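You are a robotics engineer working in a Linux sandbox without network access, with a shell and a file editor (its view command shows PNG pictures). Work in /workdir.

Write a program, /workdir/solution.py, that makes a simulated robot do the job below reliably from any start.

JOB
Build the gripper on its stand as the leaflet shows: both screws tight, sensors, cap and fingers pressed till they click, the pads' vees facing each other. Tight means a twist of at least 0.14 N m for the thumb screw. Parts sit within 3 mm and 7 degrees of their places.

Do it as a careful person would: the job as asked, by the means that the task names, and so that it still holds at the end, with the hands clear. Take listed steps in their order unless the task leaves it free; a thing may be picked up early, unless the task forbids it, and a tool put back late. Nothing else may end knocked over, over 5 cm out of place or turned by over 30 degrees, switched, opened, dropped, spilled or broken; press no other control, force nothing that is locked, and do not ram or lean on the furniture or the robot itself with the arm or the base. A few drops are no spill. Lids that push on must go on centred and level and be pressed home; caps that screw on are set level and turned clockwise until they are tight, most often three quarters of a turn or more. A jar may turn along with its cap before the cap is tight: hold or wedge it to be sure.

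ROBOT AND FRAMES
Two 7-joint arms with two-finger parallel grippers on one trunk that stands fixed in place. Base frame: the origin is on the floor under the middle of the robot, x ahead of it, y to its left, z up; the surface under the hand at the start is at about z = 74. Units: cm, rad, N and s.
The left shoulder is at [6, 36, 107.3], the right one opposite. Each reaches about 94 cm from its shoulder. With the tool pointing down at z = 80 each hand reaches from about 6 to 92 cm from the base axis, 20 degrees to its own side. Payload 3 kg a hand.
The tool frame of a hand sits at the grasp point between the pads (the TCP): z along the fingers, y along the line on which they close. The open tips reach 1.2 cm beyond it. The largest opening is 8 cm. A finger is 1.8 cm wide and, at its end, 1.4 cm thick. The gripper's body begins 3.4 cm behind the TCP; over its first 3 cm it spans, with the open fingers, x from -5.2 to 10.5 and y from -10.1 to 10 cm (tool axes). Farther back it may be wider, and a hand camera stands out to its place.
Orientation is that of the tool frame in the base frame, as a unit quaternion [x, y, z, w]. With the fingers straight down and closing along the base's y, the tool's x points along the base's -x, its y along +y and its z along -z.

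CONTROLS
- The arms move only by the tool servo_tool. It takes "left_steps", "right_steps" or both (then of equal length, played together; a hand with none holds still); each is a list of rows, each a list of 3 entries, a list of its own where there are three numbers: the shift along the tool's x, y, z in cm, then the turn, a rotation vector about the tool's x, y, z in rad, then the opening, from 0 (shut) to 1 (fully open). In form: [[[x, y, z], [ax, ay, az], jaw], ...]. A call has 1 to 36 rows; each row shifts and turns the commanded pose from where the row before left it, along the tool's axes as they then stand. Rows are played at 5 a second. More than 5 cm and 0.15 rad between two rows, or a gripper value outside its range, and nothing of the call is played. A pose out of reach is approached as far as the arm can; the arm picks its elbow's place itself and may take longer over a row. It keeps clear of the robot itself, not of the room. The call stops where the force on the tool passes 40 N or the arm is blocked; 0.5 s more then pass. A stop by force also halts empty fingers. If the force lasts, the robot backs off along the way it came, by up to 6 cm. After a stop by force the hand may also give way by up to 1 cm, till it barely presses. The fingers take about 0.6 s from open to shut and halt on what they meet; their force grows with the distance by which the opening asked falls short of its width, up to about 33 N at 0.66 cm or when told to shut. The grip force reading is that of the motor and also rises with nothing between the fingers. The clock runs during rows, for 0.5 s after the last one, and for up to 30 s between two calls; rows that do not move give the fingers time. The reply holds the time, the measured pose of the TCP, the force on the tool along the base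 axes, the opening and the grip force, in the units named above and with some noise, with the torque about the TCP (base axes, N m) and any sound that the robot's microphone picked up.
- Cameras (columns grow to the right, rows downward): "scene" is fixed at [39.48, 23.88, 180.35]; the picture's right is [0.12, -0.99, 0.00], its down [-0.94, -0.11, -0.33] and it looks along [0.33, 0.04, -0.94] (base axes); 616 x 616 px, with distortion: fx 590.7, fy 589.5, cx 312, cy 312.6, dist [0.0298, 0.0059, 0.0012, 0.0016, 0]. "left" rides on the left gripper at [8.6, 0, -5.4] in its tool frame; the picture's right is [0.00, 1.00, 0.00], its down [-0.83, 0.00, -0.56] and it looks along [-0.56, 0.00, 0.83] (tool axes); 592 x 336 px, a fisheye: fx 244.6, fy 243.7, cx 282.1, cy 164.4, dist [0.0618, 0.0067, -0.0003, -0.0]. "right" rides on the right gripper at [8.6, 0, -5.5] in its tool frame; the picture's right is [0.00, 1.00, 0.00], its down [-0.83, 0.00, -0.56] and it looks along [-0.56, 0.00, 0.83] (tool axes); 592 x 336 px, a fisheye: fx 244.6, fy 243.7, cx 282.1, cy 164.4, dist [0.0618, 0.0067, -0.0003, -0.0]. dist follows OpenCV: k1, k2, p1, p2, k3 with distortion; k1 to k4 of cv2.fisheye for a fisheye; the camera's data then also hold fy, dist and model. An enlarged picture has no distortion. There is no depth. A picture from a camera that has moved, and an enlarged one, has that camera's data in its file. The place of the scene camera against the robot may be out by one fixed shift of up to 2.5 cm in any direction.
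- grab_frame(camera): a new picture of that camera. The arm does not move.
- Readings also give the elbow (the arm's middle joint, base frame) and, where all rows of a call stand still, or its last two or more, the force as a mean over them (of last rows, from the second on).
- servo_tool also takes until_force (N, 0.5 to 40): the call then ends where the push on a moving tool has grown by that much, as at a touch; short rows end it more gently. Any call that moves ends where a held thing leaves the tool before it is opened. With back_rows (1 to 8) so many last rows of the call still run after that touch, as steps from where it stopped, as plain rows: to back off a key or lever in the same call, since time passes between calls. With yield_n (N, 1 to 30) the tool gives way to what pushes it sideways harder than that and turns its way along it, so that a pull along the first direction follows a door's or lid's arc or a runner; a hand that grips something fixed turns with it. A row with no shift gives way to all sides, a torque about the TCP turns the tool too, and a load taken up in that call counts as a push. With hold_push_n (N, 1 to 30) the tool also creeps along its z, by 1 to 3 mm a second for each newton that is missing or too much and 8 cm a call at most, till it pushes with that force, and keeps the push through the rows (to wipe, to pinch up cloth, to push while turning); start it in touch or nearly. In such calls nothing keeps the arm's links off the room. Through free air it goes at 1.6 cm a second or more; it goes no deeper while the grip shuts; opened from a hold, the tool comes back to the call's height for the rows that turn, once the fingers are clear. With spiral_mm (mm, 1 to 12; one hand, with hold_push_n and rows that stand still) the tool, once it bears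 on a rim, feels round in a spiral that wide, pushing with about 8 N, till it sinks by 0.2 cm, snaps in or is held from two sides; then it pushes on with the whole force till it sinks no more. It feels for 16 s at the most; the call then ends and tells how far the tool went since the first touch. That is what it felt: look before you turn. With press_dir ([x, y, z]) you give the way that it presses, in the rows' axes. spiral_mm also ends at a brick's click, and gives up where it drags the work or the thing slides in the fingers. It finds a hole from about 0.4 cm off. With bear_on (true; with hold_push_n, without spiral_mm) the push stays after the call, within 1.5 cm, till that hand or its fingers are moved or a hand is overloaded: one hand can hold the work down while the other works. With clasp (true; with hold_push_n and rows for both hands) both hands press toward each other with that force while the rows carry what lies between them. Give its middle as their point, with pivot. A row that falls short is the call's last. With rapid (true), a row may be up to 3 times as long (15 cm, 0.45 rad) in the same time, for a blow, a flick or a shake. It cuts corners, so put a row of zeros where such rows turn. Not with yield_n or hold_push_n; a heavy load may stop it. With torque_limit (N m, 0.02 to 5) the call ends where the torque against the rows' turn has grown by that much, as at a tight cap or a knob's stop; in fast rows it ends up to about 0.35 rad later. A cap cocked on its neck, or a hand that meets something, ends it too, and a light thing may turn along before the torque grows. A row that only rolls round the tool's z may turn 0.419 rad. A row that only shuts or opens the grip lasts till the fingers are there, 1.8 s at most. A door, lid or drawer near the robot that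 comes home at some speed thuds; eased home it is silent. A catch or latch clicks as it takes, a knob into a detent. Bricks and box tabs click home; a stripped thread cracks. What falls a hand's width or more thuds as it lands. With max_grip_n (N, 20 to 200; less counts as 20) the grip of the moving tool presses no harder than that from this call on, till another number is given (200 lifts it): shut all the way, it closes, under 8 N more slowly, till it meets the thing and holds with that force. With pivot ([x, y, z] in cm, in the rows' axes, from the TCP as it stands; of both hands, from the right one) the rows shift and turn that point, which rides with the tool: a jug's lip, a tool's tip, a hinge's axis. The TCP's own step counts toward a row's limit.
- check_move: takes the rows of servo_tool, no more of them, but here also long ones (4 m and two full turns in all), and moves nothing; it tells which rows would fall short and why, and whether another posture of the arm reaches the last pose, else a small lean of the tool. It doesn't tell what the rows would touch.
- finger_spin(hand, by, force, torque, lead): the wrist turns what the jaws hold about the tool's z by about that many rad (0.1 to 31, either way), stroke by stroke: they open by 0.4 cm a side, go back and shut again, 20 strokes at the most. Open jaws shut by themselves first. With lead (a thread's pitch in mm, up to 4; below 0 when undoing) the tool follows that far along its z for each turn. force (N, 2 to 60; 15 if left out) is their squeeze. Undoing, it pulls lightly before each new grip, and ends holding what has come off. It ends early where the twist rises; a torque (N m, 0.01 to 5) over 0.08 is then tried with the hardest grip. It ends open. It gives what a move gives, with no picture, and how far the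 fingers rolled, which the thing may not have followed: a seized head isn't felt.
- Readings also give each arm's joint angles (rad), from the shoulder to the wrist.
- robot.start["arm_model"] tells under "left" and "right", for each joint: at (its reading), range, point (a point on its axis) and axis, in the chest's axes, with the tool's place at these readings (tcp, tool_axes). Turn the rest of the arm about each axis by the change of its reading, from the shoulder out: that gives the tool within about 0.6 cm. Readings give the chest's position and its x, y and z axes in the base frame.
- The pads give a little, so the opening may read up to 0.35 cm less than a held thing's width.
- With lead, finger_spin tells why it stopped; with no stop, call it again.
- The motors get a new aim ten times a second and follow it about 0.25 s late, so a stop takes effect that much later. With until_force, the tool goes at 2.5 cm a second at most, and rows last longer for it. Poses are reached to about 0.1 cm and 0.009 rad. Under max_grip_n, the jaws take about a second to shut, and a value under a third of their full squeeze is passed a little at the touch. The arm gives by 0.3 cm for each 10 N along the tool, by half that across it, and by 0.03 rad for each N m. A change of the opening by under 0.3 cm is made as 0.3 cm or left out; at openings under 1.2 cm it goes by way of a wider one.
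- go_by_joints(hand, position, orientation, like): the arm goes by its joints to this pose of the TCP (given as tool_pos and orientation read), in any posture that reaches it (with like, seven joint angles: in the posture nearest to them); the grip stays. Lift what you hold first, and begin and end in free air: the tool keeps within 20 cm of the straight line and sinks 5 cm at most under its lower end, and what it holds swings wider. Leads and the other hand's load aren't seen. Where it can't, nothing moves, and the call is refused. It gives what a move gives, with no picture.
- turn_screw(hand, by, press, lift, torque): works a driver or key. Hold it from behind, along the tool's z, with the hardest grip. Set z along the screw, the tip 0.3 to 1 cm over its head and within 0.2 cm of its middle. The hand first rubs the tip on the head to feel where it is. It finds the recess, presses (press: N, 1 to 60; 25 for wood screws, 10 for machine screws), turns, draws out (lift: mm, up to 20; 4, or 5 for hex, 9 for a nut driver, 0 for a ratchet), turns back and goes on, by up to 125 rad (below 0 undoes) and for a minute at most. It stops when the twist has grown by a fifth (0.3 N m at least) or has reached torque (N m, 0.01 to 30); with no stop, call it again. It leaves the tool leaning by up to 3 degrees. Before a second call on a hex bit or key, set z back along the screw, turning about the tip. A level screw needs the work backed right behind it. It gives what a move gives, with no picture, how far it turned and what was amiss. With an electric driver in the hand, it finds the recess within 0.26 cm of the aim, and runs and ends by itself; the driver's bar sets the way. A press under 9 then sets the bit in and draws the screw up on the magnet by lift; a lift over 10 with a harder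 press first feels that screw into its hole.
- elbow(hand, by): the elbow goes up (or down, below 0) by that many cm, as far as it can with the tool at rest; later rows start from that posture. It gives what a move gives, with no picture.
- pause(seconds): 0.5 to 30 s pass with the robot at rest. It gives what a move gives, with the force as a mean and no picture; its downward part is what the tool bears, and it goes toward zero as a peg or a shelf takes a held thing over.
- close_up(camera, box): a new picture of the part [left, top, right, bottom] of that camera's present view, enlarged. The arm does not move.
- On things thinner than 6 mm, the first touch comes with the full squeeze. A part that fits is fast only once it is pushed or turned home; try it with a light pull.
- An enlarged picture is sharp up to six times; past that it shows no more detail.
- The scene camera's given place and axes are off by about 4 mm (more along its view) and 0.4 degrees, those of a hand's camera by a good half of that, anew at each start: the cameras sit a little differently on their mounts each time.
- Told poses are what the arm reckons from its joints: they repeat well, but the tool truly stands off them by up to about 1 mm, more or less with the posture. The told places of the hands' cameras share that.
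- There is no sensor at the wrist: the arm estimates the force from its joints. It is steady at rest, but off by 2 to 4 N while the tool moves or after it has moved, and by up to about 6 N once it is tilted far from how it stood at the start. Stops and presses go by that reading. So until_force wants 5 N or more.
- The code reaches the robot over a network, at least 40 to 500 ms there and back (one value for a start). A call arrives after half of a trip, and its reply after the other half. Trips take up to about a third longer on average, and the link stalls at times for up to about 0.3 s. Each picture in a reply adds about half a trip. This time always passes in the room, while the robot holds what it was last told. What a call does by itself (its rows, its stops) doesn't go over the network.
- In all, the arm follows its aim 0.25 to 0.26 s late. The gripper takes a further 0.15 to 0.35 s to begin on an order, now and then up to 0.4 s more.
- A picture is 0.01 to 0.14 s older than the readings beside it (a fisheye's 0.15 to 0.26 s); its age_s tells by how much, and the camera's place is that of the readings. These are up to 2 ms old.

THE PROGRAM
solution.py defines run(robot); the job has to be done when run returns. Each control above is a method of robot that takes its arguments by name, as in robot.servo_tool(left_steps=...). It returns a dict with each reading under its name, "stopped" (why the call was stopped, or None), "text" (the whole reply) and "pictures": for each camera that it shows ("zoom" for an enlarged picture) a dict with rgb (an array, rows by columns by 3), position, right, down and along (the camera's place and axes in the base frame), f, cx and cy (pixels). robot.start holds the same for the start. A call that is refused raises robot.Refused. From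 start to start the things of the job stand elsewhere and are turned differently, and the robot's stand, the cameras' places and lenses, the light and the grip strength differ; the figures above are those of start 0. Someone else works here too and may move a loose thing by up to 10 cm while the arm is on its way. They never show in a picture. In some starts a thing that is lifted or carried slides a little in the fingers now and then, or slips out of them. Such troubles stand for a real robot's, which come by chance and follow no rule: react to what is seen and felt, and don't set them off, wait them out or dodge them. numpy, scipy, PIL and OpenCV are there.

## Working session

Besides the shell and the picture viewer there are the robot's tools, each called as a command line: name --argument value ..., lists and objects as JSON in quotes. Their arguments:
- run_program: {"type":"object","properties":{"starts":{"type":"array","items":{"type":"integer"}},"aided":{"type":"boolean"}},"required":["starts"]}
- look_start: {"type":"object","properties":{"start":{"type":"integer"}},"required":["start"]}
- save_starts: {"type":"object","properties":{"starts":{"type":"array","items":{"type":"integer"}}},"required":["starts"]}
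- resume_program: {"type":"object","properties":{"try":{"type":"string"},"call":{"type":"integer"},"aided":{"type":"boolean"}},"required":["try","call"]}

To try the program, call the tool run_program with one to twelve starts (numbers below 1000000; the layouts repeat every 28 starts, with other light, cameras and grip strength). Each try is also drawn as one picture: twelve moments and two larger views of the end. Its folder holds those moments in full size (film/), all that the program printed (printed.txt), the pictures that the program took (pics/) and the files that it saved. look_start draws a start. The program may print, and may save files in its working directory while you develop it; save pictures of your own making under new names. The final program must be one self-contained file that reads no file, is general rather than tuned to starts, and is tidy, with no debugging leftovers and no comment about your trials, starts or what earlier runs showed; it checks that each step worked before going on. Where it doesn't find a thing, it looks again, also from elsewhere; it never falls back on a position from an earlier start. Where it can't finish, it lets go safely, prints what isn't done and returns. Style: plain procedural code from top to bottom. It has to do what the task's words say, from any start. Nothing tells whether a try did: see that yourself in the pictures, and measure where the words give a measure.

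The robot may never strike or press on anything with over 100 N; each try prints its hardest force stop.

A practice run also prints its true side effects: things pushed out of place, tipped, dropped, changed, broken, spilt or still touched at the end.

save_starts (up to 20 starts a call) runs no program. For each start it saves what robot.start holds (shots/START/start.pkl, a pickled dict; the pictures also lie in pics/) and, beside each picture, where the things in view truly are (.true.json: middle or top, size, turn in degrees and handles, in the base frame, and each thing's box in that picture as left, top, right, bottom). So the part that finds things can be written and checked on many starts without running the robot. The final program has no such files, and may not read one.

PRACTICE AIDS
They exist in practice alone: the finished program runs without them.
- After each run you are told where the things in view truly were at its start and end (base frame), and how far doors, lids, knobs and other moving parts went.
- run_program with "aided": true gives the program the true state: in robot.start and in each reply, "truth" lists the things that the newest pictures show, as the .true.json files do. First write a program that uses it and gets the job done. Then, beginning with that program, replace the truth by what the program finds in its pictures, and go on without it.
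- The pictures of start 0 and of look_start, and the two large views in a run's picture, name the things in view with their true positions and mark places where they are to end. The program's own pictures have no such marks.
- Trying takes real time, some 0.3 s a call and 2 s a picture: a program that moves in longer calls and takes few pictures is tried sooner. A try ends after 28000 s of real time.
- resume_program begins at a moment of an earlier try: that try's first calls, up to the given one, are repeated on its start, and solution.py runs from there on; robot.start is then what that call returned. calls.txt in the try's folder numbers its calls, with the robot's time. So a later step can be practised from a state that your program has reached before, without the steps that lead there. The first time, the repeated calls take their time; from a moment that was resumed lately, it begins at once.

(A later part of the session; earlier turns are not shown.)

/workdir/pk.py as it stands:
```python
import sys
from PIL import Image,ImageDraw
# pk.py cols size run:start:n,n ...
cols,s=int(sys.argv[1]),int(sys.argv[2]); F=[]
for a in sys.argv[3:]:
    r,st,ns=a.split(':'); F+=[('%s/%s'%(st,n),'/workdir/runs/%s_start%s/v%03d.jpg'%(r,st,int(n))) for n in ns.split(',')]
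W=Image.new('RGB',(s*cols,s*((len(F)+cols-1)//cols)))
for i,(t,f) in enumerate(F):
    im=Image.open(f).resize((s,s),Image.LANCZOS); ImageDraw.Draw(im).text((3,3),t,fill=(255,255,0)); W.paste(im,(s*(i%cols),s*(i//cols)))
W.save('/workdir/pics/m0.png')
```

```bash
cd /workdir; cat src/60_plan.py
```

```text
# ------------------------------------------------------------------ planning a grasp

# Where a part is held to be mounted: x and z of the point, closing line, width there, how far the tips pass the point.
HOLDS = {"housing": [(0, 3.9, "y", 5.6, 0.9)], "piston": [(0, 3.1, "y", 1.0, 0.5)], "bush": [(0, 0.7, "y", 2.36, 0.35)],
         "wedge": [(0, 1.0, "y", 2.4, 0.35)], "jaw": [(0, 2.8, line, 1.0, 0.6) for line in "yx"],
         "cover": [(x, 0.3, "y", 5.6, 0.2) for x in (0, -2, 2, -4, 4)], "screw": [(0, 3.35, "y", 1.82, 0.6)],
         "cap": [(0, 1.1, "y", 1.6, 0.45)], "sensor": [(0, 3.1, "y", 1.28, 0.55)], "finger": [(0, 3.8, "y", 1.67, 0.7)],
         "pad": [(0.2, 1.0, "y", 2.2, 0.7), (0.22, 1.0, "x", 2.04, 0.7)]}
# Further holds, good for moving it about on the table.
SPARE_HOLDS = {"housing": [(0, 2.4, "z", 4.8, 0.5), (-2.5, 3.9, "y", 5.6, 0.9), (2.5, 3.9, "y", 5.6, 0.9)],
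               "piston": [(0, 1.79, "z", 3.58, 0.4)], "bush": [(0, 0.5, "z", 1.0, 0.4)],
               "jaw": [(0, 0.8, "y", 2.46, 0.5)], "screw": [(0, 1.95, "z", 3.9, 0.5), (0, 2.0, "y", 1.32, 0.5)],
               "cap": [(0, 0.79, "z", 1.58, 0.4)], "sensor": [(0, 1.9, "z", 3.8, 0.5), (0, 1.0, "y", 0.8, 0.5)],
               "finger": [(0, 2.95, "z", 5.9, 0.6), (0, 0.9, "y", 1.98, 0.6)], "pad": [(0.1, 0.89, "z", 1.78, 0.5)]}
CLOSING = {"x": turn(Z, 90) @ DOWN, "y": DOWN, "z": turn(X, 90) @ DOWN}
# How far above its seat a part first meets anything, and how far above it the hand lets go.
ENTRY = {"housing": 0.9, "piston": 3.8, "bush": 2.4, "wedge": 1.4, "jaw": 1.4, "cover": 1.9, "screw": 1.2, "cap": 0.4,
         "sensor": 2.0, "finger": 1.25, "pad": 1.3}
LET_GO = {"bush": 0.75, "wedge": 0.85, "screw": 0.6, "sensor": 0.4, "finger": 0.2}
# By how many degrees a part may lean when it is let go on the table.
TIPPING = {"screw": 50, "sensor": 45, "wedge": 40, "jaw": 40, "bush": 40}
PITCHES = (0, -7, 7, -14, 14, -20, 21, 27, 33, 39, 45)
HOVER = 4.5


def spins(kind):
    return [turn(Z, 360 * k / REPEATS[kind]) for k in range(REPEATS[kind])]


def pitch_of(pose):
    return np.degrees(np.arctan2(pose[2, 0], -pose[2, 2]))


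def lowest(kind, pose):
    return apply(pose, SHAPES[kind]["corners"])[:, 2].min()


def fit_depth(hold, pose, floor):
    """Set the hold as deep as wanted, or as the surface under the part allows; tells whether that is deep enough."""
    pinch = hold["pinch"] @ turn(X, hold["roll"])
    span = hold["width"] / 2 + 1.8
    tips = apply(pose @ pinch, grid([-0.8, 0.8], [-span, span], [0]))[:, 2].min()
    hold["depth"] = min(hold["wanted"], (tips - floor - 0.08) / -(pose @ pinch)[2, 2])
    hold["grasp"] = pinch @ shift(z=hold["depth"] - TIP)
    hold["cost"] += 2 * (hold["wanted"] - hold["depth"]) + 1.5 * world["bad holds"].count(hold["name"][:4])
    return hold["depth"] > (0.1 if hold["wanted"] > 0.5 else -0.15)


def possible_holds(kind, pose, places, rolls=(0,)):
    """Holds from above on a part at this pose: (pose spun to suit the hold, hold)."""
    floor = lowest(kind, pose) + 0.4 * (kind == "cap" and pose[2, 3] > TABLE + 2)
    for place in places:
        aside, height, line, width, wanted = place
        for spin in spins(kind)[:1 if line == "z" else None]:
            for flip in (0, 180) if line == "z" or REPEATS[kind] == 1 else (0,):
                spun, base = pose @ spin, shift(aside, 0, height) @ CLOSING[line] @ turn(Z, flip)
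                if abs((spun @ base)[2, 1]) > (0.13 if REPEATS[kind] > 4 and line != "z" else 0.26):
                    continue
                plumb = -pitch_of(spun @ base)
                for pitch, roll in grid(PITCHES, rolls):
                    angle = round(wrap(pitch + plumb * (abs(plumb) > 15)))
                    hold = {"pinch": base @ turn(Y, angle), "roll": roll, "width": width, "wanted": wanted,
                            "angle": angle, "name": (kind, aside, height, line, flip, angle),
                            "cost": abs(pitch) / 30 + abs(roll) / 5 + abs(aside) / 5 + 0.7 * (place not in HOLDS[kind])}
                    if fit_depth(hold, spun, floor):
                        yield spun, hold


def rough_holds(kind, pose):
    """Pinches from any side, in which the part may turn as the fingers shut."""
    shape = SHAPES[kind]
    for yaw, pitch, aside in grid(range(0, 360, 12), PITCHES, (0, -0.5, 0.5)):
        pinch = inv(pose) @ tool_pose(apply(pose, shape["middle"]), yaw, pitch) @ shift(x=aside)
        span = apply(inv(pinch), shape["corners"])[:, 1]
        hold = {"pinch": pinch @ shift(y=(span.min() + span.max()) / 2), "roll": 0, "width": np.ptp(span), "wanted": 0.6,
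                "name": (kind, aside, yaw, "rough"), "cost": 2 + abs(pitch) / 30 + abs(aside) + np.ptp(span) / 4}
        if hold["width"] < 7 and fit_depth(hold, pose, lowest(kind, pose)):
            yield pose, hold


def trouble(hand, poses, width, points, least=0.05):
    """How awkward it is to pass through the poses (inf: not possible)."""
    ease = min(posture(hand, pose)[2] for pose in poses)
    if ease < 0 or apply(poses[0], hand_shape(round(width, 1))["corners"][48:])[:, 2].min() < TABLE:
        return np.inf
    gap = 3
    for pose in poses:
        gap = min(gap, clearance(hand, pose, width, points, floor=TABLE - 1))
        if gap < least:
            return np.inf
    return 0.5 * max(1 - ease, 0) + 1.5 * max(0.7 - gap, 0)


def near(points, pose, radius=34):
    return points[np.linalg.norm(points - pose[:3, 3], axis=1) < radius]


def approach(hand, tool, width, points):
    """Cost of taking or leaving a part on the table with the tool there, and the opening to do it with."""
    poses = [tool, tool @ shift(z=-1.5), tool @ shift(z=-HOVER), raised(tool, 3)]
    for room, extra in ((1.5, 0), (0.7, 0.6)):
        cost = trouble(hand, poses, width + room, points)
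        if cost < np.inf:
            break
    return cost + extra, width + room


def best_placing(hand, kind, hold, seat, points):
    """Cost of putting a held part in its seat, and the seat spun to suit."""
    options = [(np.inf, None)]
    for spun in [seat @ spin for spin in spins(kind)] if -25 < hold["angle"] < 85 else []:
        tool = raised(spun, LET_GO.get(kind, 0)) @ hold["grasp"]
        poses = [tool, raised(tool, 1), raised(tool, ENTRY[kind] + 2)]
        options.append((abs(hold["angle"]) / 15 + trouble(hand, poses, hold["width"] + 0.8, points), spun))
    return min(options, key=lambda option: option[0])


def plan_mounting(kind, pose, seat, points, placings):
    """The best way for one hand to take a part and put it in its seat, or None; placings keeps what is worked out."""
    best, at_part, at_seat = None, near(points, pose), near(points, seat)
    for spun, hold in sorted(possible_holds(kind, pose, HOLDS[kind]), key=lambda pair: pair[1]["cost"]):
        for hand in HANDS:
            cost = hold["cost"] + 0.2 * (hand != world["busy"])
            if posture(hand, spun @ hold["grasp"])[2] < 0:
                continue
            key = (hand, hold["name"], round(hold["depth"], 1))
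            if key not in placings:
                placings[key] = best_placing(hand, kind, hold, seat, at_seat)
            cost += placings[key][0]
            if cost < (best["cost"] - 0.05 if best else np.inf):
                more, opening = approach(hand, spun @ hold["grasp"], hold["width"], at_part)
                if cost + more < (best["cost"] if best else np.inf):
                    best = {"cost": cost + more, "hand": hand, "hold": hold, "pose": spun, "opening": opening,
                            "goal": placings[key][1]}
    return best


def possible_picks(kind, pose, points):
    """Ways to take a part from where it lies, the best first; a sideways lean or a rough pinch only if it must be."""
    points, places, picks = near(points, pose), HOLDS[kind] + SPARE_HOLDS.get(kind, []), []
    for holds in [possible_holds(kind, pose, places, rolls) for rolls in ((0,), (-6, 6), (-12, 12))] + [
            rough_holds(kind, pose)]:
        for spun, hold in holds:
            for hand in HANDS:
                cost, opening = approach(hand, spun @ hold["grasp"], hold["width"], points)
                if cost < np.inf:
                    picks.append({"cost": cost + hold["cost"], "hand": hand, "hold": hold, "pose": spun, "opening": opening})
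        if picks and min(pick["cost"] for pick in picks) < 5:
            break
    return sorted(picks, key=lambda pick: pick["cost"])


def leaving_poses(kind, hold, way):
    """How a held part can be set down to lie this way: (cost, its pose over the origin, its pose in the tool frame).
    It may be left leaning a little, to tip over by itself."""
    grasp, options = hold["pinch"] @ shift(z=hold["depth"] - TIP), []
    for tool in [lying(kind, way) @ spin @ grasp for spin in spins(kind)]:
        for excess in np.sign(pitch_of(tool)) * np.arange(0, TIPPING.get(kind, 25) + 1, 5) if abs(tool[2, 1]) < 0.2 else []:
            pose = tool @ turn(Y, -excess) @ inv(grasp)
            pose = raised(pose, -lowest(kind, pose))
            corners = apply(pose @ grasp, hand_shape(1.0)["corners"])[:, 2]
            if corners[48:].min() > 0.2 and lean(pose @ grasp) < 65:
                tips = apply(pose @ grasp, grid([-0.8, 0.8], [0], [TIP]))[:, 2].min()
                options.append((abs(excess) / 8 + lean(tool) / 30, raised(pose, max(0.05 - tips, 0)), grasp))
                break
    return sorted(options, key=lambda option: option[0])[:1]


def free_spots(thing, points, anchor):
    """Places on the table with room for a thing, the roomy ones near the anchor first."""
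    stand, front = things_of("stand")[0]["pose"][:3, 3], world["area"][0][0]
    spots = grid(np.arange(front + 5, 80, 2.5), np.arange(-35, 50, 2.5))
    spots = spots[spots[:, 1] > stand[1] - 50]
    room = cKDTree(points[:, :2]).query(spots)[0] - thing["shape"]["radius"]
    tall = points[points[:, 2] > TABLE + 4, :2]
    cost = 0.8 * np.maximum(4.5 - room, 0) + 0.2 * np.maximum(14 - cKDTree(tall).query(spots)[0], 0)
    cost += np.linalg.norm(spots - anchor[:2], axis=1) / 15
    return [(cost[k], np.r_[spots[k], TABLE]) for k in np.argsort(cost) if room[k] > 1]


def plan_setting_down(thing, picks, way, points, anchor, suits=lambda pose: 0):
    """The best of the picks with a place to set the part down; suits(pose) is the cost of going on from there."""
    kind, best, tried = thing["kind"], None, 0
    options = [(pick["cost"] + cost, pick, pose, grasp) for pick in picks
               for cost, pose, grasp in leaving_poses(kind, pick["hold"], way)]
    options = [sorted([o for o in options if o[1]["hand"] == hand], key=lambda o: o[0])[:4] for hand in HANDS]
    for spot_cost, spot in free_spots(thing, points, anchor) if any(options) else []:
        tried += bool(best)
        if tried > 2:
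            break
        around = near(points, frame(spot))
        for place in [frame(spot) @ turn(Z, yaw) for yaw in range(0, 360, 30)]:
            later = None
            for cost, pick, pose, grasp in options[0] + options[1]:
                if best and cost + spot_cost >= best["cost"] or later == np.inf:
                    continue
                cost += spot_cost + approach(pick["hand"], place @ pose @ grasp, pick["hold"]["width"], around)[0]
                if cost < np.inf and later is None:
                    later = suits(place @ lying(kind, way))
                if cost + (later or 0) < (best["cost"] if best else np.inf):
                    best = dict(pick, cost=cost + later, goal=place @ pose, rest=place @ lying(kind, way))
    return best


def plan_moving(thing, points, seat=None):
    """How to get a part to where it can be mounted from, or else a step nearer to that; None if it can't be taken."""
    kind, placings = thing["kind"], {}
    picks, ways = possible_picks(kind, thing["pose"], obstacles([thing])), LIES.get(kind, [(X, 0)])

    def suits(pose):
        plan = plan_mounting(kind, pose, seat, points, placings)
        return plan["cost"] if plan else np.inf

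    plan = seat is not None and plan_setting_down(thing, picks, ways[0], points, middle_of(thing), suits)
    between = (arms["left"]["shoulder"] + arms["right"]["shoulder"]) / 2 + 56 * X
    for way in sorted(ways, key=lambda way: abs(abs(way[1]) - ways[0][1])):
        plan = plan or plan_setting_down(thing, picks, way, points, middle_of(thing) if seat is None else between)
    return plan
```

```bash
cd /workdir; cat src/70_work.py
```

```text
# ------------------------------------------------------------------ taking a part and putting it in

IN_HAND = (0.2, 0.03, 0.1, 0.01, 0.08, 0.01)
BODY_PLAY = (0.2, 0.2, 0.02, 0.002, 0.002, 0.02)
PART_PLAY = (0.15, 0.15, 0.005, 0.002, 0.002, 0.02)
SEATED = (0.12, 0.12, 0.02, 0.02, 0.02, 0.03)
SLIDING = ("jaw", "finger", "pad")
TWIST = 0.17  # N m


def others_than(*things):
    return placed([other for other in world["things"] if not any(other is thing for thing in things)])


def look_at(hand, thing):
    """Refit a loose thing from where the hand is; tells whether it is still (about) where it was."""
    kind, others, middle = thing["kind"], others_than(thing), middle_of(thing)
    view = picture_of(hand, middle, thing["shape"]["radius"] + 2)
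    finds = [settle(kind, [view], thing["pose"], others)]
    if finds[0][0] < 0.6:
        offsets = grid(np.arange(-2, 2, 0.1), np.arange(-2, 2, 0.1), [0])
        for about_turn in (0, 180):
            guesses = [about(middle, turn(Z, about_turn + yaw)) @ thing["pose"] for yaw in range(-24, 25, 6)]
            scores = np.array([slide_search(view, edge_flow(view, 4), thing["shape"], pose, offsets) for pose in guesses])
            k, n = np.unravel_index(np.argmax(scores), scores.shape)
            score, pose = settle(kind, [view], frame(offsets[n]) @ guesses[k], others)
            finds.append((score - 0.03, pose))
    score, pose = max(finds, key=lambda find: find[0])
    dbg("look", kind, tuple(f[0] for f in finds), apply(pose, thing["shape"]["middle"]) - middle, "TRUE", err(thing, pose))  #dbg
    show(view, [(thing["shape"], pose)])  #dbg
    if score < 0.8 * SURE.get(kind, 0.5):
        world["mirages"].append((kind, middle))
        forget(thing)
        raise Setback("the %s is not where it was" % kind)
    swing = np.degrees(np.linalg.norm(rotvec(inv(thing["pose"]) @ pose)))
    thing["pose"] = pose
    return np.linalg.norm(middle_of(thing) - middle) < 0.5 and swing < 7


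def held_pose(hand):
    return arms[hand]["pose"] @ arms[hand]["in_hand"]


def tool_at(hand, pose):
    """Where the tool is when what it holds is at this pose."""
    return pose @ inv(arms[hand]["in_hand"])


def lag(hand):
    """The shift that makes up for how the hand stands off its aim."""
    return frame(arms[hand]["aim"][:3, 3] - arms[hand]["pose"][:3, 3])


def take(thing, plan):
    """Grasp a part as planned and lift it; False if it lies otherwise than the plan had it."""
    hand, hold = plan["hand"], plan["hold"]
    arm = arms[hand]
    take_turn(hand)
    thing["pose"] = plan["pose"]
    travel(hand, thing["pose"] @ hold["grasp"] @ shift(z=-HOVER), plan["opening"])
    if not look_at(hand, thing):
        return False
    tool = thing["pose"] @ hold["grasp"]
    move(hand, [lag(hand) @ tool @ shift(z=-2.5)], rest=1)
    reply = move(hand, [lag(hand) @ tool], step=1, rest=1, until_force=8)
    dbg("at part", apply(inv(tool), arm["pose"][:3, 3]), bool(reply["stopped"]))  #dbg
    if np.linalg.norm(arm["pose"][:3, 3] - tool[:3, 3]) < 0.4:
        grip(hand, 0)
    dbg("width", arm["width"], hold["width"])  #dbg
    if not (0.5 if "rough" in hold["name"] else hold["width"] - 0.4) < arm["width"] < hold["width"] + 0.2:
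        world["bad holds"].append(hold["name"][:4])
        raise Setback("the fingers did not get hold of the %s" % thing["kind"])
    pinch = inv(arm["pose"]) @ thing["pose"] @ hold["pinch"]
    squared = frame(pinch[:3, 3] * [1, 0, 1]) @ turn(Y, np.degrees(rotvec(pinch)[1]))
    arm.update(held=thing, in_hand=squared @ inv(hold["pinch"]), hold=hold, held_width=arm["width"])
    move(hand, [raised(arm["aim"], 2)], step=1)
    return True


def fit_in_hand(hand, view):
    """Refit the held part in the fingers, in which it may have slid or swivelled."""
    arm = arms[hand]
    thing, tool, before = arm["held"], arm["pose"], held_pose(hand)
    shape, hiding, pinch = thing["shape"], others_than(thing), apply(tool, 0.7 * Z)
    offsets = grid(np.arange(-1, 1.01, 0.1), [0], np.arange(-1, 1.01, 0.1)) @ tool[:3, :3].T
    guesses = [about(pinch, turn(tool[:3, 1], swivel)) @ before for swivel in range(-48, 49, 8)]
    flow = edge_flow(view, 4) * uncovered(view, [], 1)[..., None]
    scores = np.array([slide_search(view, flow, shape, guess, offsets) for guess in guesses])
    k, n = np.unravel_index(np.argmax(scores - 0.15 * np.linalg.norm(offsets, axis=1)), scores.shape)
    fits = [fit_pose([view], shape, guess, IN_HAND, (16, 10, 6, 4, 3), hiding, tool[:3, :3])
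            for guess in (before, frame(offsets[n]) @ guesses[k])]
    supports = [edge_support(view, shape, fit, view["hand"]) for fit in fits]
    longest = max(length for _, length in supports)
    merits = [support * length / longest - 0.15 * np.linalg.norm(apply(fit @ inv(before), pinch) - pinch)
              for fit, (support, length) in zip(fits, supports)]
    pose = fits[int(merits[1] > merits[0] + 0.1)]
    # A small change of distance from the camera is less sure than where the part was taken.
    middle = apply(before, shape["middle"])
    slid, ray = apply(pose, shape["middle"]) - middle, unit(middle - view["pose"][:3, 3])
    dbg("in hand", slid @ tool[:3, :3], "ray", slid @ ray, np.degrees(rotvec(inv(tool) @ pose @ inv(arm["in_hand"])))[1], tuple(merits), "TRUE", err(thing, before, tool))  #dbg
    keep("hand", view, thing, before, tool=tool, hold=arm["hold"])  #dbg
    if abs(slid @ ray) < 0.35 and np.linalg.norm(np.cross(slid, ray)) < 0.15 and shape["radius"] < 3:
        pose = frame(-(slid @ ray) * ray) @ pose
    arm["in_hand"] = inv(tool) @ pose


def refit(view, thing, spread, hiding):
    """The pose of a thing in the picture (as it was, if too little of it shows), and how well that is borne out."""
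    seen = fit_pose([view], thing["shape"], thing["pose"], spread, (12, 8, 5, 3, 3), hiding)
    support, length = edge_support(view, thing["shape"], seen, view["hand"] + hiding)
    dbg("refit", thing["kind"], seen[:3, 3] - thing["pose"][:3, 3], np.degrees(rotvec(inv(thing["pose"]) @ seen))[2], support, int(length))  #dbg
    return (seen, support) if support > 0.35 and length > 15 else (thing["pose"], 0)


def align(view, load=(), host=None):
    """Lay the gripper, as far as it is built, on the picture, and then the part of it that is worked on."""
    built = world["built"]
    body = built.get("cover") or built.get("housing") or built["stand"]
    change = refit(view, body, BODY_PLAY, others_than(body, *load) + placed(load))[0] @ inv(body["pose"])
    for thing in built.values():
        thing["pose"] = change @ thing["pose"]
    if host and host is not body:
        host["pose"] = refit(view, host, PART_PLAY, others_than(host, *load) + placed(load))[0]


def sight(hand, host):
    """From one picture, refit the held part in the fingers and the thing that it goes into."""
    thing = arms[hand]["held"]
    view = picture_of(hand, held_pose(hand)[:3, 3] - Z, 7.5 if lean(arms[hand]["pose"]) > 45 else
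                      max(thing["shape"]["radius"] + 2, 5))
    fit_in_hand(hand, view)
    thing["pose"] = held_pose(hand)
    align(view, [thing], host)
    show(view, [(thing["shape"], held_pose(hand)), (host["shape"], host["pose"])], others_than(host, thing))  #dbg


def let_go(hand, pose, room):
    """Open the fingers; the part is then taken to be at this pose."""
    arm = arms[hand]
    arm["held"]["pose"], arm["held"] = pose, None
    grip(hand, arm["width"] + room, rest=2)


def set_down(hand, plan):
    """Put the held part on the table as planned."""
    arm = arms[hand]
    travel(hand, tool_at(hand, raised(plan["goal"], 1.5)))
    move(hand, [tool_at(hand, raised(plan["goal"], -0.05))], step=0.4, rest=1, until_force=6)
    let_go(hand, plan["rest"], 1.4)
    move(hand, [arm["aim"] @ shift(z=-HOVER)], step=2)


def put_in(hand, host, seat):
    """Lower the held part into its seat (given in the frame of its host) and let go."""
    arm = arms[hand]
    thing = arm["held"]
    kind = thing["kind"]
    entry, drop = ENTRY[kind], LET_GO.get(kind, 0)
    deep = drop + (0.15 if kind in ("bush", "wedge", "cap") else 0.35)

    def aim(height):
        return tool_at(hand, raised(host["pose"] @ seat, height))

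    def offset():
        return held_pose(hand)[:3, 3] - (host["pose"] @ seat)[:3, 3]

    travel(hand, aim(entry + 1.2))
    for miss in (0, 0.15, -0.15):
        sight(hand, host)
        way = [aim(height) for height in (drop + 0.2, entry + 0.4)]
        if trouble(hand, way, arm["width"], near(obstacles([thing]), way[0]), -0.1) == np.inf:
            raise Setback("the %s sits too badly in the fingers" % kind)
        aside = frame(miss * unit((arm["pose"][:3, 0] - arm["pose"][:3, 2]) * [1, 1, 0]))
        move(hand, [aside @ lag(hand) @ aim(entry + 0.4)], rest=1)
        dbg("entry", offset())  #dbg
        bottom = aside @ lag(hand) @ aim(drop - 0.2 * (lean(arm["aim"]) < 45))
        reply = move(hand, [bottom], step=0.4, rest=1, until_force=7)
        dbg("down", offset(), arm["force"], extra(reply))  #dbg
        home = offset()[2] < deep and kind != "cap"
        if not home and (kind != "bush" or offset()[2] < 1.5):
            reply = move(hand, [arm["aim"]], rest=3, hold_push_n=22 if kind == "cap" else 8, spiral_mm=4,
                         press_dir=(-arm["aim"][2, :3]).tolist())
            dbg("spiral", offset(), arm["force"], extra(reply))  #dbg
            home = offset()[2] < deep + 0.25 * (kind == "screw" and "sank" in (reply["stopped"] or "")) or clicked()
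        if home:
            break
        move(hand, [raised(arm["aim"], entry + 1.2 - offset()[2]), aim(entry + 1.2)], step=0.5, rest=1)
    else:
        raise Setback("the %s does not go in" % kind)
    if host["kind"] in SLIDING:
        centre = sliding_place(world["step"])
        way = (centre - held_pose(hand)[:3, 3]) * [1, 1, 0]
        if np.linalg.norm(way) > 0.12:
            move(hand, [frame(way + 0.05 * Z) @ arm["pose"]], step=0.2, rest=2)
        dbg("centred", way, held_pose(hand)[:3, 3] - centre, arm["force"])  #dbg
        host["pose"] = frame((centre - (host["pose"] @ seat)[:3, 3]) * [1, 1, 0]) @ host["pose"]
    let_go(hand, host["pose"] @ seat, 0.9)
    thing["loose"], world["built"][world["step"]] = False, thing
    move(hand, [raised(arm["aim"], entry + 2)], step=1.5)


def seated(view, thing, rises):
    """How well a picture shows a part in its seat, at which of the rises above its place, and how far aside."""
    finds = []
    for rise in rises:
        standing = dict(thing, pose=raised(thing["pose"], rise))
        pose, support = refit(view, standing, SEATED, others_than(thing))
        aside = apply(pose - standing["pose"], thing["shape"]["middle"])
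        finds.append((support - 2 * np.linalg.norm(aside) ** 2 * (thing["kind"] not in SLIDING), rise, aside * [1, 1, 0]))
    return max(finds, key=lambda find: find[0])


def confirm(hand, thing):
    """See from where the hand is, or else from above, that a part sits in its seat; gives its rise above its place."""
    for postures in (None, [(135, 15), (90, 15), (45, 15), (0, 15)], [(0, 15), (45, 15), (90, 15)]):
        if postures:
            look_down(hand, middle_of(thing), 24, postures)
        view = picture_of(hand, middle_of(thing), 6)
        align(view)
        support, rise, aside = seated(view, thing, RISES.get(thing["kind"], (0,)))
        dbg("confirm", thing["kind"], support, rise, aside, "TRUE", err(thing))  #dbg
        keep("seat", view, thing, thing["pose"])  #dbg
        show(view, [(thing["shape"], frame(aside + rise * Z) @ thing["pose"])], others_than(thing))  #dbg
        if support > 0.35:
            thing["pose"] = frame(aside) @ thing["pose"]
            return rise
    forget(thing)
    raise Setback("the %s is not in its seat" % thing["kind"])


def clicked():
    return world["step"] in world["fast"]


def reach_over(point, width, things=()):
    """The hand and pose that best bring the TCP to a point, with the fingers (nearly) straight down."""
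    points, options = near(obstacles(things), frame(point)), []
    for tilt in (0, 2, 4, 6, 9):
        for hand in HANDS:
            outward = unit((point - arms[hand]["shoulder"]) * [1, 1, 0])
            for yaw in range(0, 360, 15):
                pose = about(point, turn(np.cross(outward, Z), tilt)) @ tool_pose(point, yaw)
                cost = trouble(hand, [pose, raised(pose, 2)], width, points) + abs(posture(hand, pose)[1] + 45) / 200
                options.append((cost + 0.2 * (hand != world["busy"]) + tilt / 2, hand, pose))
        if min(option[0] for option in options) < np.inf:
            return min(options, key=lambda option: option[0])[1:]
    raise Setback("no hand can reach there")


def press(thing):
    """Push a part home with the closed fingertips, till it clicks."""
    top = apply(thing["pose"], Z * thing["shape"]["size"][2])
    hand, pose = reach_over(top + TIP * Z, 0, [thing])
    take_turn(hand)
    travel(hand, raised(pose, 2.5), 0)
    confirm(hand, thing)
    pose = frame(apply(thing["pose"], Z * thing["shape"]["size"][2]) - top) @ pose
    travel(hand, raised(pose, 2.5), 0)
    for depth, force in ((1.2, 28), (2.2, 36)):
        reply = move(hand, [lag(hand) @ raised(pose, -depth)], step=0.3, until_force=force)
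        dbg("press", arms[hand]["pose"][:3, 3] - pose[:3, 3], arms[hand]["force"], extra(reply))  #dbg
        move(hand, [raised(pose, 2.5)], rest=1)
        if clicked():
            return
    raise Setback("the %s does not click" % thing["kind"])


def tighten(thing):
    """Turn a thumb screw in until it is down and the twist has risen."""
    hand, pose = reach_over(apply(thing["pose"], 4.8 * Z), 2.8, [thing])
    arm = arms[hand]
    take_turn(hand)
    travel(hand, raised(pose, 3), 3.2)
    rise = confirm(hand, thing)
    pose = frame(apply(thing["pose"], (4.1 + rise) * Z), pose[:3, :3])
    travel(hand, raised(pose, 3), 3.2)
    move(hand, [lag(hand) @ pose], step=0.5, until_force=7)
    for _ in range(6):
        reply = call("finger_spin", hand=hand, by=20, force=40, torque=TWIST, lead=1.25)
        dbg("spin", arm["pose"][:3, 3] - pose[:3, 3], extra(reply))  #dbg
        tight = "torque" in (reply["stopped"] or "")
        if tight:
            break
    arm["aim"], arm["opening"] = arm["pose"], arm["width"]
    if tight:
        # The twist reads roughly, so a last stroke with the hardest grip makes sure of it.
        move(hand, [raised(arm["aim"], pose[2, 3] - rise - arm["aim"][2, 3]) @ turn(Z, -25)], 2.8)
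        grip(hand, 0, rest=2)
        move(hand, [arm["aim"] @ turn(Z, a) for a in range(5, 26, 5)])
        grip(hand, 3.2, rest=2)
    move(hand, [raised(arm["aim"], 3)])
    if confirm(hand, thing) > 0.2 or not tight:
        raise Setback("the screw does not get tight")
```

```bash
cd /workdir; cat src/80_main.py; cat ex_common.py
```

```text
# ------------------------------------------------------------------ looking round


def look_down(hand, point, distance, postures):
    """A picture of the table round a point, in the first of the postures (yaw, pitch) that can be reached."""
    take_turn(hand)
    for yaw, pitch in postures:
        pose = viewpoint(hand, np.r_[point[:2], TABLE], distance, -SIDE[hand] * yaw, pitch)
        if posture(hand, pose)[2] > 0 and clearance(hand, pose, 8, obstacles()) > 2:
            travel(hand, pose, 8)
            return [picture(hand, (170, 0, 395, 225))]
    return []


def survey():
    """Pictures of the whole table from high above, each time from somewhat elsewhere."""
    x, distance, yaw, pitch = [(70, 42, 135, 22), (74, 34, 60, 8), (66, 34, 160, 10), (76, 34, 10, 12)][world["surveys"] % 4]
    world["surveys"] += 1
    views = []
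    for hand in sorted(HANDS, key=lambda hand: hand != world["busy"]):
        for y in (12, 30, 48) if hand == "left" else (-6, -24, -42):
            views += look_down(hand, np.array([x, y]), distance, [(yaw, pitch), (135, 22), (90, 22)])
    return views


def review(views):
    """Refit the loose things that the pictures should show, and forget those that are gone."""
    for thing in [thing for thing in world["things"] if thing["loose"]]:
        middle = middle_of(thing)
        showing = [view for view in views_of(views, middle, 25) if not any(
            hidden(*other, view["pose"][:3, 3], middle[None])[0] for other in view["hand"] + others_than(thing))]
        if showing:
            score, thing["pose"] = settle(thing["kind"], showing, thing["pose"], others_than(thing))
            if score < 0.8 * SURE.get(thing["kind"], 0.45):
                dbg("gone", thing["kind"], score)  #dbg
                forget(thing)


def missing():
    return [kind for kind, count in COUNTS.items() if kind in HOLDS and len(things_of(kind)) < count]


def find_in_seat(views):
    """The part that is being mounted may have been overlooked in its seat, or have fallen into it."""
    kind, host, seat = STEPS[world["step"]]
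    if kind in missing() and world["step"] not in world["built"]:
        thing = add_thing(kind, world["built"][host]["pose"] @ seat, False)
        supports = [seated(view, thing, RISES.get(kind, (0,)))[0] for view in views_of(views, middle_of(thing))]
        dbg("in seat?", tuple(supports), "TRUE", err(thing))  #dbg
        if supports and np.mean(supports) > 0.4:
            world["built"][world["step"]] = thing
        else:
            forget(thing)


def look_round(point):
    """After a surprise: look over the table round a point and, if a part is missing then, all over it."""
    hand = min(HANDS, key=lambda hand: np.linalg.norm(arms[hand]["shoulder"] - point) - 10 * (hand == world["busy"]))
    views = look_down(hand, point, 32, [(135, 22), (90, 22), (45, 22), (0, 10)])
    views += look_down(hand, point, 28, [(45, 5), (0, 5), (90, 5)])
    review(views)
    find_missing(views, (point[:2] - 16, point[:2] + 16), 9)
    for view in views:  #dbg
        show(view, placed(world["things"]))  #dbg
        keep("round", view, None, point)  #dbg
    if missing() and world["step"]:
        find_in_seat(views)
    if missing():
        views = survey()
        review(views)
        find_missing(views, world["area"], 9)
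    dbg("missing", missing())  #dbg


# ------------------------------------------------------------------ the job


def shift_part(thing, plan):
    dbg(">> moving the", thing["kind"], plan["hand"], plan["hold"]["name"], plan["rest"][:2, 3])  #dbg
    if take(thing, plan):
        set_down(plan["hand"], plan)


def put_away(hand):
    """Set down what the hand holds at a free place."""
    arm = arms[hand]
    thing = arm["held"]
    thing["pose"] = held_pose(hand)
    pick = {"cost": 0, "hand": hand, "hold": arm["hold"]}
    for way in LIES.get(thing["kind"], [(X, 0)]):
        plan = plan_setting_down(thing, [pick], way, obstacles([thing]), middle_of(thing))
        if plan:
            return set_down(hand, plan)
    raise Setback("no place for the %s" % thing["kind"])


def recover():
    """Get the hand free after a setback, and see how things lie now."""
    hand = world["busy"]
    arm = arms[hand]
    spot = arm["pose"][:3, 3]
    if not arm["held"]:
        grip(hand, arm["width"] + 1)
    move(hand, [raised(arm["aim"], np.clip(TABLE + 24 - spot[2], 0.5, 3))], step=0.5, until_force=12)
    if arm["held"]:
        take_turn(hand)
        put_away(hand)
    look_round(spot)


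def persist(step, *arguments):
    """Repeat a step until it gives a result, recovering from what goes wrong."""
    upset, setbacks = False, []
    for _ in range(24):
        try:
            if upset:
                recover()
            upset = False
            if step(*arguments):
                return
        except Setback as setback:
            print("Setback:", setback)
            dbg("!! SETBACK", str(setback), arms[world["busy"]]["pose"][:3, 3])  #dbg
            upset = True
            setbacks.append(str(setback))
            if setbacks.count(str(setback)) > 4:
                raise
    raise Setback("too many tries")


def cheapest(plans):
    return min(plans, key=lambda pair: pair[0]["cost"] if pair[0] else np.inf)


def move_aside(parts, extra, seat=None):
    """Move one of the parts to a better place or, if none can be taken, a thing that is in the way."""
    plan, thing = cheapest([(plan_moving(part, np.vstack([obstacles([part]), extra]), seat), part) for part in parts])
    for part in parts:
        neighbours = [other for other in world["things"] if other["loose"] and other is not part]
        for other in sorted(neighbours, key=lambda other: np.linalg.norm(middle_of(other) - middle_of(part)))[:4]:
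            if not plan and possible_picks(part["kind"], part["pose"], obstacles([part, other])):
                plan, thing = plan_moving(other, np.vstack([obstacles([other]), extra])), other
    if not plan:
        raise Setback("the %s cannot be taken" % parts[0]["kind"])
    shift_part(thing, plan)


def clear_stand():
    """Move a part that the growing gripper would shut in; tells whether there is none."""
    outline = make_shape([box("grey", 11, 5.6, 3, 11), box("grey", 8, 2.2, 11, 15)])
    gripper = apply(things_of("stand")[0]["pose"], outline["skin"])
    loose = [thing for thing in world["things"] if thing["loose"]]
    points = np.vstack([gripper, obstacles(loose)])
    for thing in loose:
        if thing["kind"] != "housing" and np.linalg.norm(middle_of(thing) - gripper.mean(0)) < 20:
            if not possible_picks(thing["kind"], thing["pose"], points):
                return move_aside([thing], gripper)
    return True


def sliding_place(step):
    """Where the jaw, finger and pad of a step belong, seen from above."""
    return apply(world["built"]["cover"]["pose"], STEPS[step.split()[0] + " jaw"][2][:3, 3])


def fit_part(step):
    """Put the part of a step in its seat if one lies ready, or else move one so that it does."""
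    kind, host, seat = STEPS[step]
    host, parts = world["built"][host], [thing for thing in things_of(kind) if thing["loose"]]
    if not parts:
        raise Setback("no %s is to be seen" % kind)
    goal = host["pose"] @ seat
    plan, thing = cheapest([(plan_mounting(kind, part["pose"], goal, obstacles([part]), {}), part) for part in parts])
    if not plan:
        return move_aside(parts, np.zeros((0, 3)), goal)
    dbg(">>", kind, plan["hand"], plan["hold"]["name"])  #dbg
    if take(thing, plan):
        put_in(plan["hand"], host, inv(host["pose"]) @ plan["goal"])
        thing["pose"] = host["pose"] @ seat


def mount(step):
    """Get on with a step of the leaflet; tells whether it is done."""
    if step not in world["built"]:
        return fit_part(step)
    thing = world["built"][step]
    if thing["kind"] == "screw":
        tighten(thing)
    elif thing["kind"] in RISES and not clicked():
        press(thing)
    else:
        confirm(world["busy"], thing)
    dump(step.replace(" ", "_"))  #dbg
    return True


def begin(robot):
    """Take the first readings and find everything on the table."""
    world["robot"] = robot
    keep_readings(robot.start)
    chest = frame(robot.start["chest position"], np.array(robot.start["chest axes"]).T)
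    for hand, arm in arms.items():
        arm.update(aim=arm["pose"], opening=arm["width"], mount=np.eye(4), lens=robot.start["pictures"][hand],
                   shoulder=apply(chest, robot.start["arm_model"][hand]["point"][0]))
    wide_views = []
    for hand, arm in arms.items():
        take_turn(hand)
        travel(hand, tool_pose([58, SIDE[hand] * 18, TABLE + 38], 0, -8), 8)
        calibrate(hand)
        wide_views.append(picture(hand, (114, 0, 450, 336)))
    views = survey()
    for hand, arm in arms.items():
        own = [view for view in views if view["camera"] == hand]
        arm["table"] = np.median([table_colour(view) for view in own], 0)
        for view in own:
            view["table"] = arm["table"]
    front = find_front_edge(views)
    while not discover("stand", views, ((front + 1, -55), (94, 66)), 1):
        if world["surveys"] > 3:
            raise Setback("the stand is not to be seen")
        views = survey()
    world["built"]["stand"] = things_of("stand")[0]
    stand = world["built"]["stand"]["pose"]
    add_thing("leaflet", find_leaflet(wide_views, stand), False)
    world["area"] = np.array([front + 0.5, stand[1, 3] - 58]), stand[:2, 3] + [21, 58]
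    find_missing(views, world["area"])
    dbg("missing", missing())  #dbg
    if missing():
        find_missing(survey(), world["area"], 9)
    dump("survey")  #dbg


def leave():
    """Put down what is held and get the hands clear."""
    for hand in sorted(HANDS, key=lambda hand: hand != world["busy"]):
        try:
            if arms[hand]["held"]:
                put_away(hand)
            park(hand)
        except Setback as setback:
            print("Setback:", setback)


def run(robot):
    to_do = list(STEPS)
    try:
        begin(robot)
        persist(clear_stand)
        while to_do:
            world["step"] = to_do[0]
            persist(mount, to_do[0])
            to_do.pop(0)
        print("The gripper is built.")
    except Setback as setback:
        print("Not finished (%s). Still to be mounted: %s." % (setback, ", ".join(to_do)))
    leave()


import pickle,time,os,re
np.set_printoptions(precision=2,suppress=True,linewidth=200)
STD=('t:','left_tool','left_ori','left_ft','left_wr','left_gr','left_joint ','left_elb','right_tool','right_ori','right_ft','right_wr','right_gr','right_joint ','right_elb','chest','left joints','right joints','stops so far','truth')
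def extra(r): return [l.replace('the force on the tool changed by as much as was asked','FORCE').split('; the commanded')[0] for l in r['text'].split('\n') if not l.startswith(STD) and 'mean force' not in l]
def fmt(a):
    if isinstance(a,(float,np.floating)): return '%.2f'%a
    if isinstance(a,tuple): return '('+' '.join(map(fmt,a))+')'
    return str(a)
def dbg(*a): open('log.txt','a').write('%d:%d '%(NCALL[0],NSHOW[0]+1)+re.sub(r' +',' ',re.sub(r'(?<!\d)0\.(?=\d)','.',' '.join(map(fmt,a)))).replace('stopped in row','row').replace('it sank and bears again, or is held from two sides','SANK').replace('tool went since the first touch','went').replace('the twist at the wrist rose to the torque asked for','TIGHT')+'\n')
TRUTH={'now':[]}
def err(thing,pose=None,tool=None):
    """true middle minus assumed (in tool axes if given), and true tilt"""
    pose=thing['pose'] if pose is None else pose; m=apply(pose,thing['shape']['middle'])
    C=[t for t in TRUTH['now'] if t['name'].split()[-1].replace('plate','cover')==thing['kind']]
    if not C: return None
    t=min(C,key=lambda t:np.linalg.norm(t['centre']-m)); d=t['centre']-m
    return (d if tool is None else d@tool[:3,:3]),t.get('tilt')
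def keep(tag,view,thing,pose,**more):
    v={k:view[k] for k in('pose','f','centre','camera','table')}; v['jpg']=cv2.imencode('.jpg',view['rgb'].astype(np.uint8),[1,95])[1]
    a=arms[view['camera']]
    pickle.dump(dict(more,view=v,tool_pose=view['hand'][0][1],width=a['width'],kind=thing and thing['kind'],pose=pose,truth=TRUTH['now'],step=world['step'],things=[(t['kind'],t['pose'],t['loose']) for t in world['things'] if t is not thing]),open('k_%s_%03d_%d.pkl'%(tag,NCALL[0],NSHOW[0]),'wb'))
NSHOW=[0]
def show(view,items,others=()):
    im=np.ascontiguousarray(view['rgb'].clip(0,255).astype(np.uint8))
    for shape,pose in items:
        idx,o=visible_edges(shape,pose,view['pose'][:3,3],[i for i in items if i[1] is not pose]+list(others)+view['hand'])
        for p,oo in zip(project(view,apply(pose,shape['edges'][idx,:3])),o):
            if abs(p).max()<5000: cv2.circle(im,(int(p[0]*16),int(p[1]*16)),14,(0,255,255) if oo else (255,0,255),-1,cv2.LINE_AA,4)
    NSHOW[0]+=1; cv2.imwrite('v%03d.jpg'%NSHOW[0],im[...,::-1])
def dump(tag):
    T=world['things']; B={id(t):s for s,t in world['built'].items()}
    pickle.dump({'things':[(t['kind'],t['pose'],t['loose'],B.get(id(t))) for t in T],'area':world.get('area'),'fast':world['fast'],'busy':world['busy'],'arms':{h:{k:a[k] for k in('aim','opening','mount','table','lens') if k in a} for h,a in arms.items()}},open('state_%03d_%s.pkl'%(NCALL[0],tag),'wb'))
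def load(path):
    S=pickle.load(open(path,'rb'))
    for k,p,l,b in S['things']:
        t=add_thing(k,p,l)
        if b: world['built'][b]=t
    for k in('area','fast','busy'): world[k]=S[k]
    for h in arms: arms[h].update(S['arms'][h])
NCALL=[0]; _call=call
def call(name,**a):
    NCALL[0]+=1
    r=_call(name,**a)
    if name=='close_up': TRUTH['now']=r.get('truth') or []
    odd=[l for l in r['text'].split('\n') if l.startswith('heard')]
    if odd or (r['stopped'] and 'until_force' not in a and 'hold_push_n' not in a and name=='servo_tool'): dbg('**',name,odd,(r['stopped'] or '')[:150])
    return r
def resume(robot,path):
    world['robot']=robot; keep_readings(robot.start)
    for h,a in arms.items(): a['shoulder']=np.array([6,36*SIDE[h],107.3])
    load(path); NCALL[0]=int(os.path.basename(path)[6:9])
```

```bash
cd /workdir; grep -n "sensor" runs/026_start2/log.txt | head -5; awk '/>> sensor/{f=1} f' runs/026_start2/log.txt | cut -c1-220 | head -120
```

```text
178:281:44 >> sensor right (sensor 0 3.10 y 0 70)
179:284:44 look sensor (.73) [-0. .05 -.01] TRUE ([-.09 -.18 -.02] 90)
187:300:46 refit sensor [-.02 -.06 0. ] .07 .86 70
188:300:46 refit sensor [-.11 -.21 .01] .02 .88 70
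189:300:46 confirm sensor .85 .20 [-.02 -.06 0. ] TRUE ([ .03 -.01 .07] 0)
281:44 >> sensor right (sensor 0 3.10 y 0 70)
284:44 look sensor (.73) [-0. .05 -.01] TRUE ([-.09 -.18 -.02] 90)
286:45 at part [ .02 -.05 -.06] False
287:45 width 1.12 1.28
292:45 in hand [-.05 -.04 -.05] ray .01 .18 (.85 .56) TRUE ([ .21 .01 -.03] 1)
292:45 refit cover [-.2 -.01 -0. ] .07 .89 120
293:46 entry [-.1 .02 2.41]
294:46 down [ .06 -.07 .4 ] [ .8 -1. -.6] []
300:46 refit cover [ .17 -.13 -.01] -.43 .97 95
300:46 refit sensor [-.02 -.06 0. ] .07 .86 70
300:46 refit sensor [-.11 -.21 .01] .02 .88 70
300:46 confirm sensor .85 .20 [-.02 -.06 0. ] TRUE ([ .03 -.01 .07] 0)
302:47 ** servo_tool ['heard: snap'] 
302:47 press [ .11 -.02 .09] [-8.4 6.5 23.4] ['heard: snap']
303:47 >> moving the sensor right (sensor 0 3.10 y 0 -90) [ 63.45 -29.15]
306:47 look sensor (.79) [-.09 .06 -.02] TRUE ([-0. -.06 -.01] 90)
308:48 at part [ .01 .02 -.01] False
309:48 width 1.15 1.28
314:48 >> sensor left (sensor 0 3.10 y 0 70)
317:48 look sensor (.07 .77 .36) [ .5 -.08 -.01] TRUE ([-.1 .28 -.03] 90)
317:49 >> sensor left (sensor 0 3.10 y 0 70)
319:49 look sensor (.80) [-.03 -.03 0. ] TRUE ([-.07 .3 -.03] 90)
321:50 at part [-.01 .03 -.08] False
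322:50 width 1.15 1.28
326:50 in hand [.22 .01 .54] ray .14 23.17 (.66 .86) TRUE ([ .19 -.01 -.12] 1)
326:50 refit cover [ .02 .17 -.01] .55 .93 161
327:51 entry [.01 0. 2.41]
328:51 down [.02 .03 1.53] [ .2 -1.6 .1] ['row 5 (left hand): FORCE']
329:51 spiral [-0. .99 -.12] [ 0. -1.8 1.3] ['the left went: [-.04, .98, -1.64]', 'row 4 (left hand): SANK']
333:51 refit cover [ .02 -.08 -0. ] -.04 .93 117
333:51 refit sensor [.03 .02 0. ] .00 .09 71
333:51 refit sensor [.02 .15 0. ] -.00 .12 69
333:51 confirm sensor .00 .20 [0. 0. 0.] TRUE ([-4.22 -8.45 -.02] 0)
336:52 refit cover [-.22 -.14 -0. ] -.14 .87 136
336:52 refit sensor [-.05 .01 0. ] .00 .16 69
336:52 refit sensor [-.06 .02 0. ] .00 .16 69
336:52 confirm sensor .00 .20 [0. 0. 0.] TRUE ([-4.01 -8.31 -.02] 0)
339:53 refit cover [ .16 -.05 -.01] -.06 1.05 145
339:53 refit sensor [ .06 -.01 0. ] -.01 .39 69
339:53 refit sensor [ .07 -.03 0. ] .00 .41 69
339:53 confirm sensor .40 0 [ .07 -.04 0. ] TRUE ([-4.18 -8.26 -.01] 0)
341:54 press [ .02 .15 -1.18] [-.6 -.7 -1.7] []
343:54 press [ .04 -.05 -1.7 ] [-6.9 .3 9.7] []
344:54 !! SETBACK the sensor does not click [79.27 19.07 87.75]
350:56 missing []
352:56 refit cover [.06 .17 .01] .13 .94 143
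352:56 refit sensor [-.01 -0. -0. ] -.00 .10 69
352:56 refit sensor [ .1 -.04 0. ] .00 .10 69
352:56 confirm sensor .00 .20 [0. 0. 0.] TRUE ([-4.31 -8.4 -.02] 0)
355:57 refit cover [-.23 -.12 -0. ] -.06 .85 132
355:57 refit sensor [-.05 -.01 0. ] -.00 .20 70
355:57 refit sensor [-.07 -.04 0. ] -.00 .19 70
355:57 confirm sensor .00 .20 [0. 0. 0.] TRUE ([-4.09 -8.28 -.02] 0)
358:58 refit cover [ .16 -.06 -.01] -.02 1.05 144
358:58 refit sensor [ 0. -0. 0.] .01 .38 69
358:58 refit sensor [ 0. -.03 0. ] .01 .39 69
358:58 confirm sensor .38 0 [-0. -.03 0. ] TRUE ([-4.24 -8.23 -.01] 0)
360:59 press [ .05 -.06 -1.24] [-.8 1.8 .8] []
362:59 press [ .07 -.1 -1.71] [-.9 .2 7.9] []
363:59 !! SETBACK the sensor does not click [79.24 18.88 87.6 ]
369:61 missing []
371:61 refit cover [.11 .18 .01] .14 .93 146
371:61 refit sensor [-.02 .02 -0. ] -.00 .10 69
371:61 refit sensor [.1 0. 0. ] -.00 .11 69
371:61 confirm sensor .00 .20 [0. 0. 0.] TRUE ([-4.34 -8.39 -.02] 0)
374:62 refit cover [-.25 -.11 -0. ] -.12 .85 131
374:62 refit sensor [-0. -.04 0. ] -.00 .22 70
374:62 refit sensor [ .02 -.06 0. ] -.01 .25 69
374:62 confirm sensor .00 .20 [0. 0. 0.] TRUE ([-4.1 -8.27 -.02] 0)
377:63 refit cover [ .15 -.06 -0. ] -.11 1.07 145
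377:63 refit sensor [ .01 .02 -0. ] .01 .39 69
377:63 refit sensor [ .02 0. -0. ] .01 .39 69
377:63 confirm sensor .39 0 [ .01 0. -0. ] TRUE ([-4.26 -8.21 -.02] 0)
379:64 press [ .04 -.07 -1.21] [-.7 1.2 -.5] []
381:64 press [ .04 -.02 -1.71] [-4.8 1.6 5.5] []
382:64 !! SETBACK the sensor does not click [79.4 18.81 87.59]
388:66 missing []
390:66 refit cover [.06 .15 .01] .14 .92 143
390:66 refit sensor [-.02 .01 -0. ] -.00 .09 69
390:66 refit sensor [ .09 -.01 0. ] .00 .09 69
390:66 confirm sensor .00 .20 [0. 0. 0.] TRUE ([-4.32 -8.37 -.03] 0)
393:67 refit cover [-.22 -.11 -0. ] -.09 .84 137
393:67 refit sensor [-.03 -.02 0. ] .00 .20 70
393:67 refit sensor [ .02 -.07 0. ] .00 .22 70
393:67 confirm sensor .00 .20 [0. 0. 0.] TRUE ([-4.11 -8.25 -.02] 0)
396:68 refit cover [ .17 -.02 -.01] .02 1.05 143
396:68 refit sensor [0. 0. 0.] .00 .40 69
396:68 refit sensor [ .01 -.01 0. ] -.00 .41 69
396:68 confirm sensor .41 0 [-0. -.01 0. ] TRUE ([-4.28 -8.23 -.02] 0)
398:69 press [-.03 -.02 -1.18] [-.4 -.4 .3] []
400:69 press [ .03 -.03 -1.72] [-.4 -1.7 6.8] []
401:69 !! SETBACK the sensor does not click [79.38 18.83 87.55]
407:71 missing []
409:71 refit cover [.06 .15 0. ] .00 .95 145
409:71 refit sensor [-.03 .02 -0. ] .00 .09 69
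409:71 refit sensor [ .08 -.01 0. ] .00 .10 69
409:71 confirm sensor .00 .20 [0. 0. 0.] TRUE ([-4.34 -8.27 -.02] 0)
412:72 refit cover [-.24 -.11 -0. ] -.16 .83 144
412:72 refit sensor [-.02 -.02 0. ] .00 .19 70
412:72 refit sensor [ .03 -.06 0. ] .00 .21 70
412:72 confirm sensor .00 .20 [0. 0. 0.] TRUE ([-4.11 -8.15 -.02] 0)
415:73 refit cover [ .15 -.03 -.01] .05 1.06 143
415:73 refit sensor [ .02 .02 -0. ] .01 .45 69
415:73 refit sensor [ .02 .01 -0. ] .01 .46 69
415:73 confirm sensor .46 0 [ .01 .01 -0. ] TRUE ([-4.25 -8.12 -.02] 0)
417:74 press [ .02 -0. -1.26] [-.3 1.9 -.3] []
419:74 press [-.04 -.08 -1.73] [-5.3 1.3 9.4] []
420:74 !! SETBACK the sensor does not click [79.39 18.85 87.61]
```

```bash
cd /workdir; python3 pk.py 3 420 026:2:49,50,51,52,53,54
```

```text
(no output)
```

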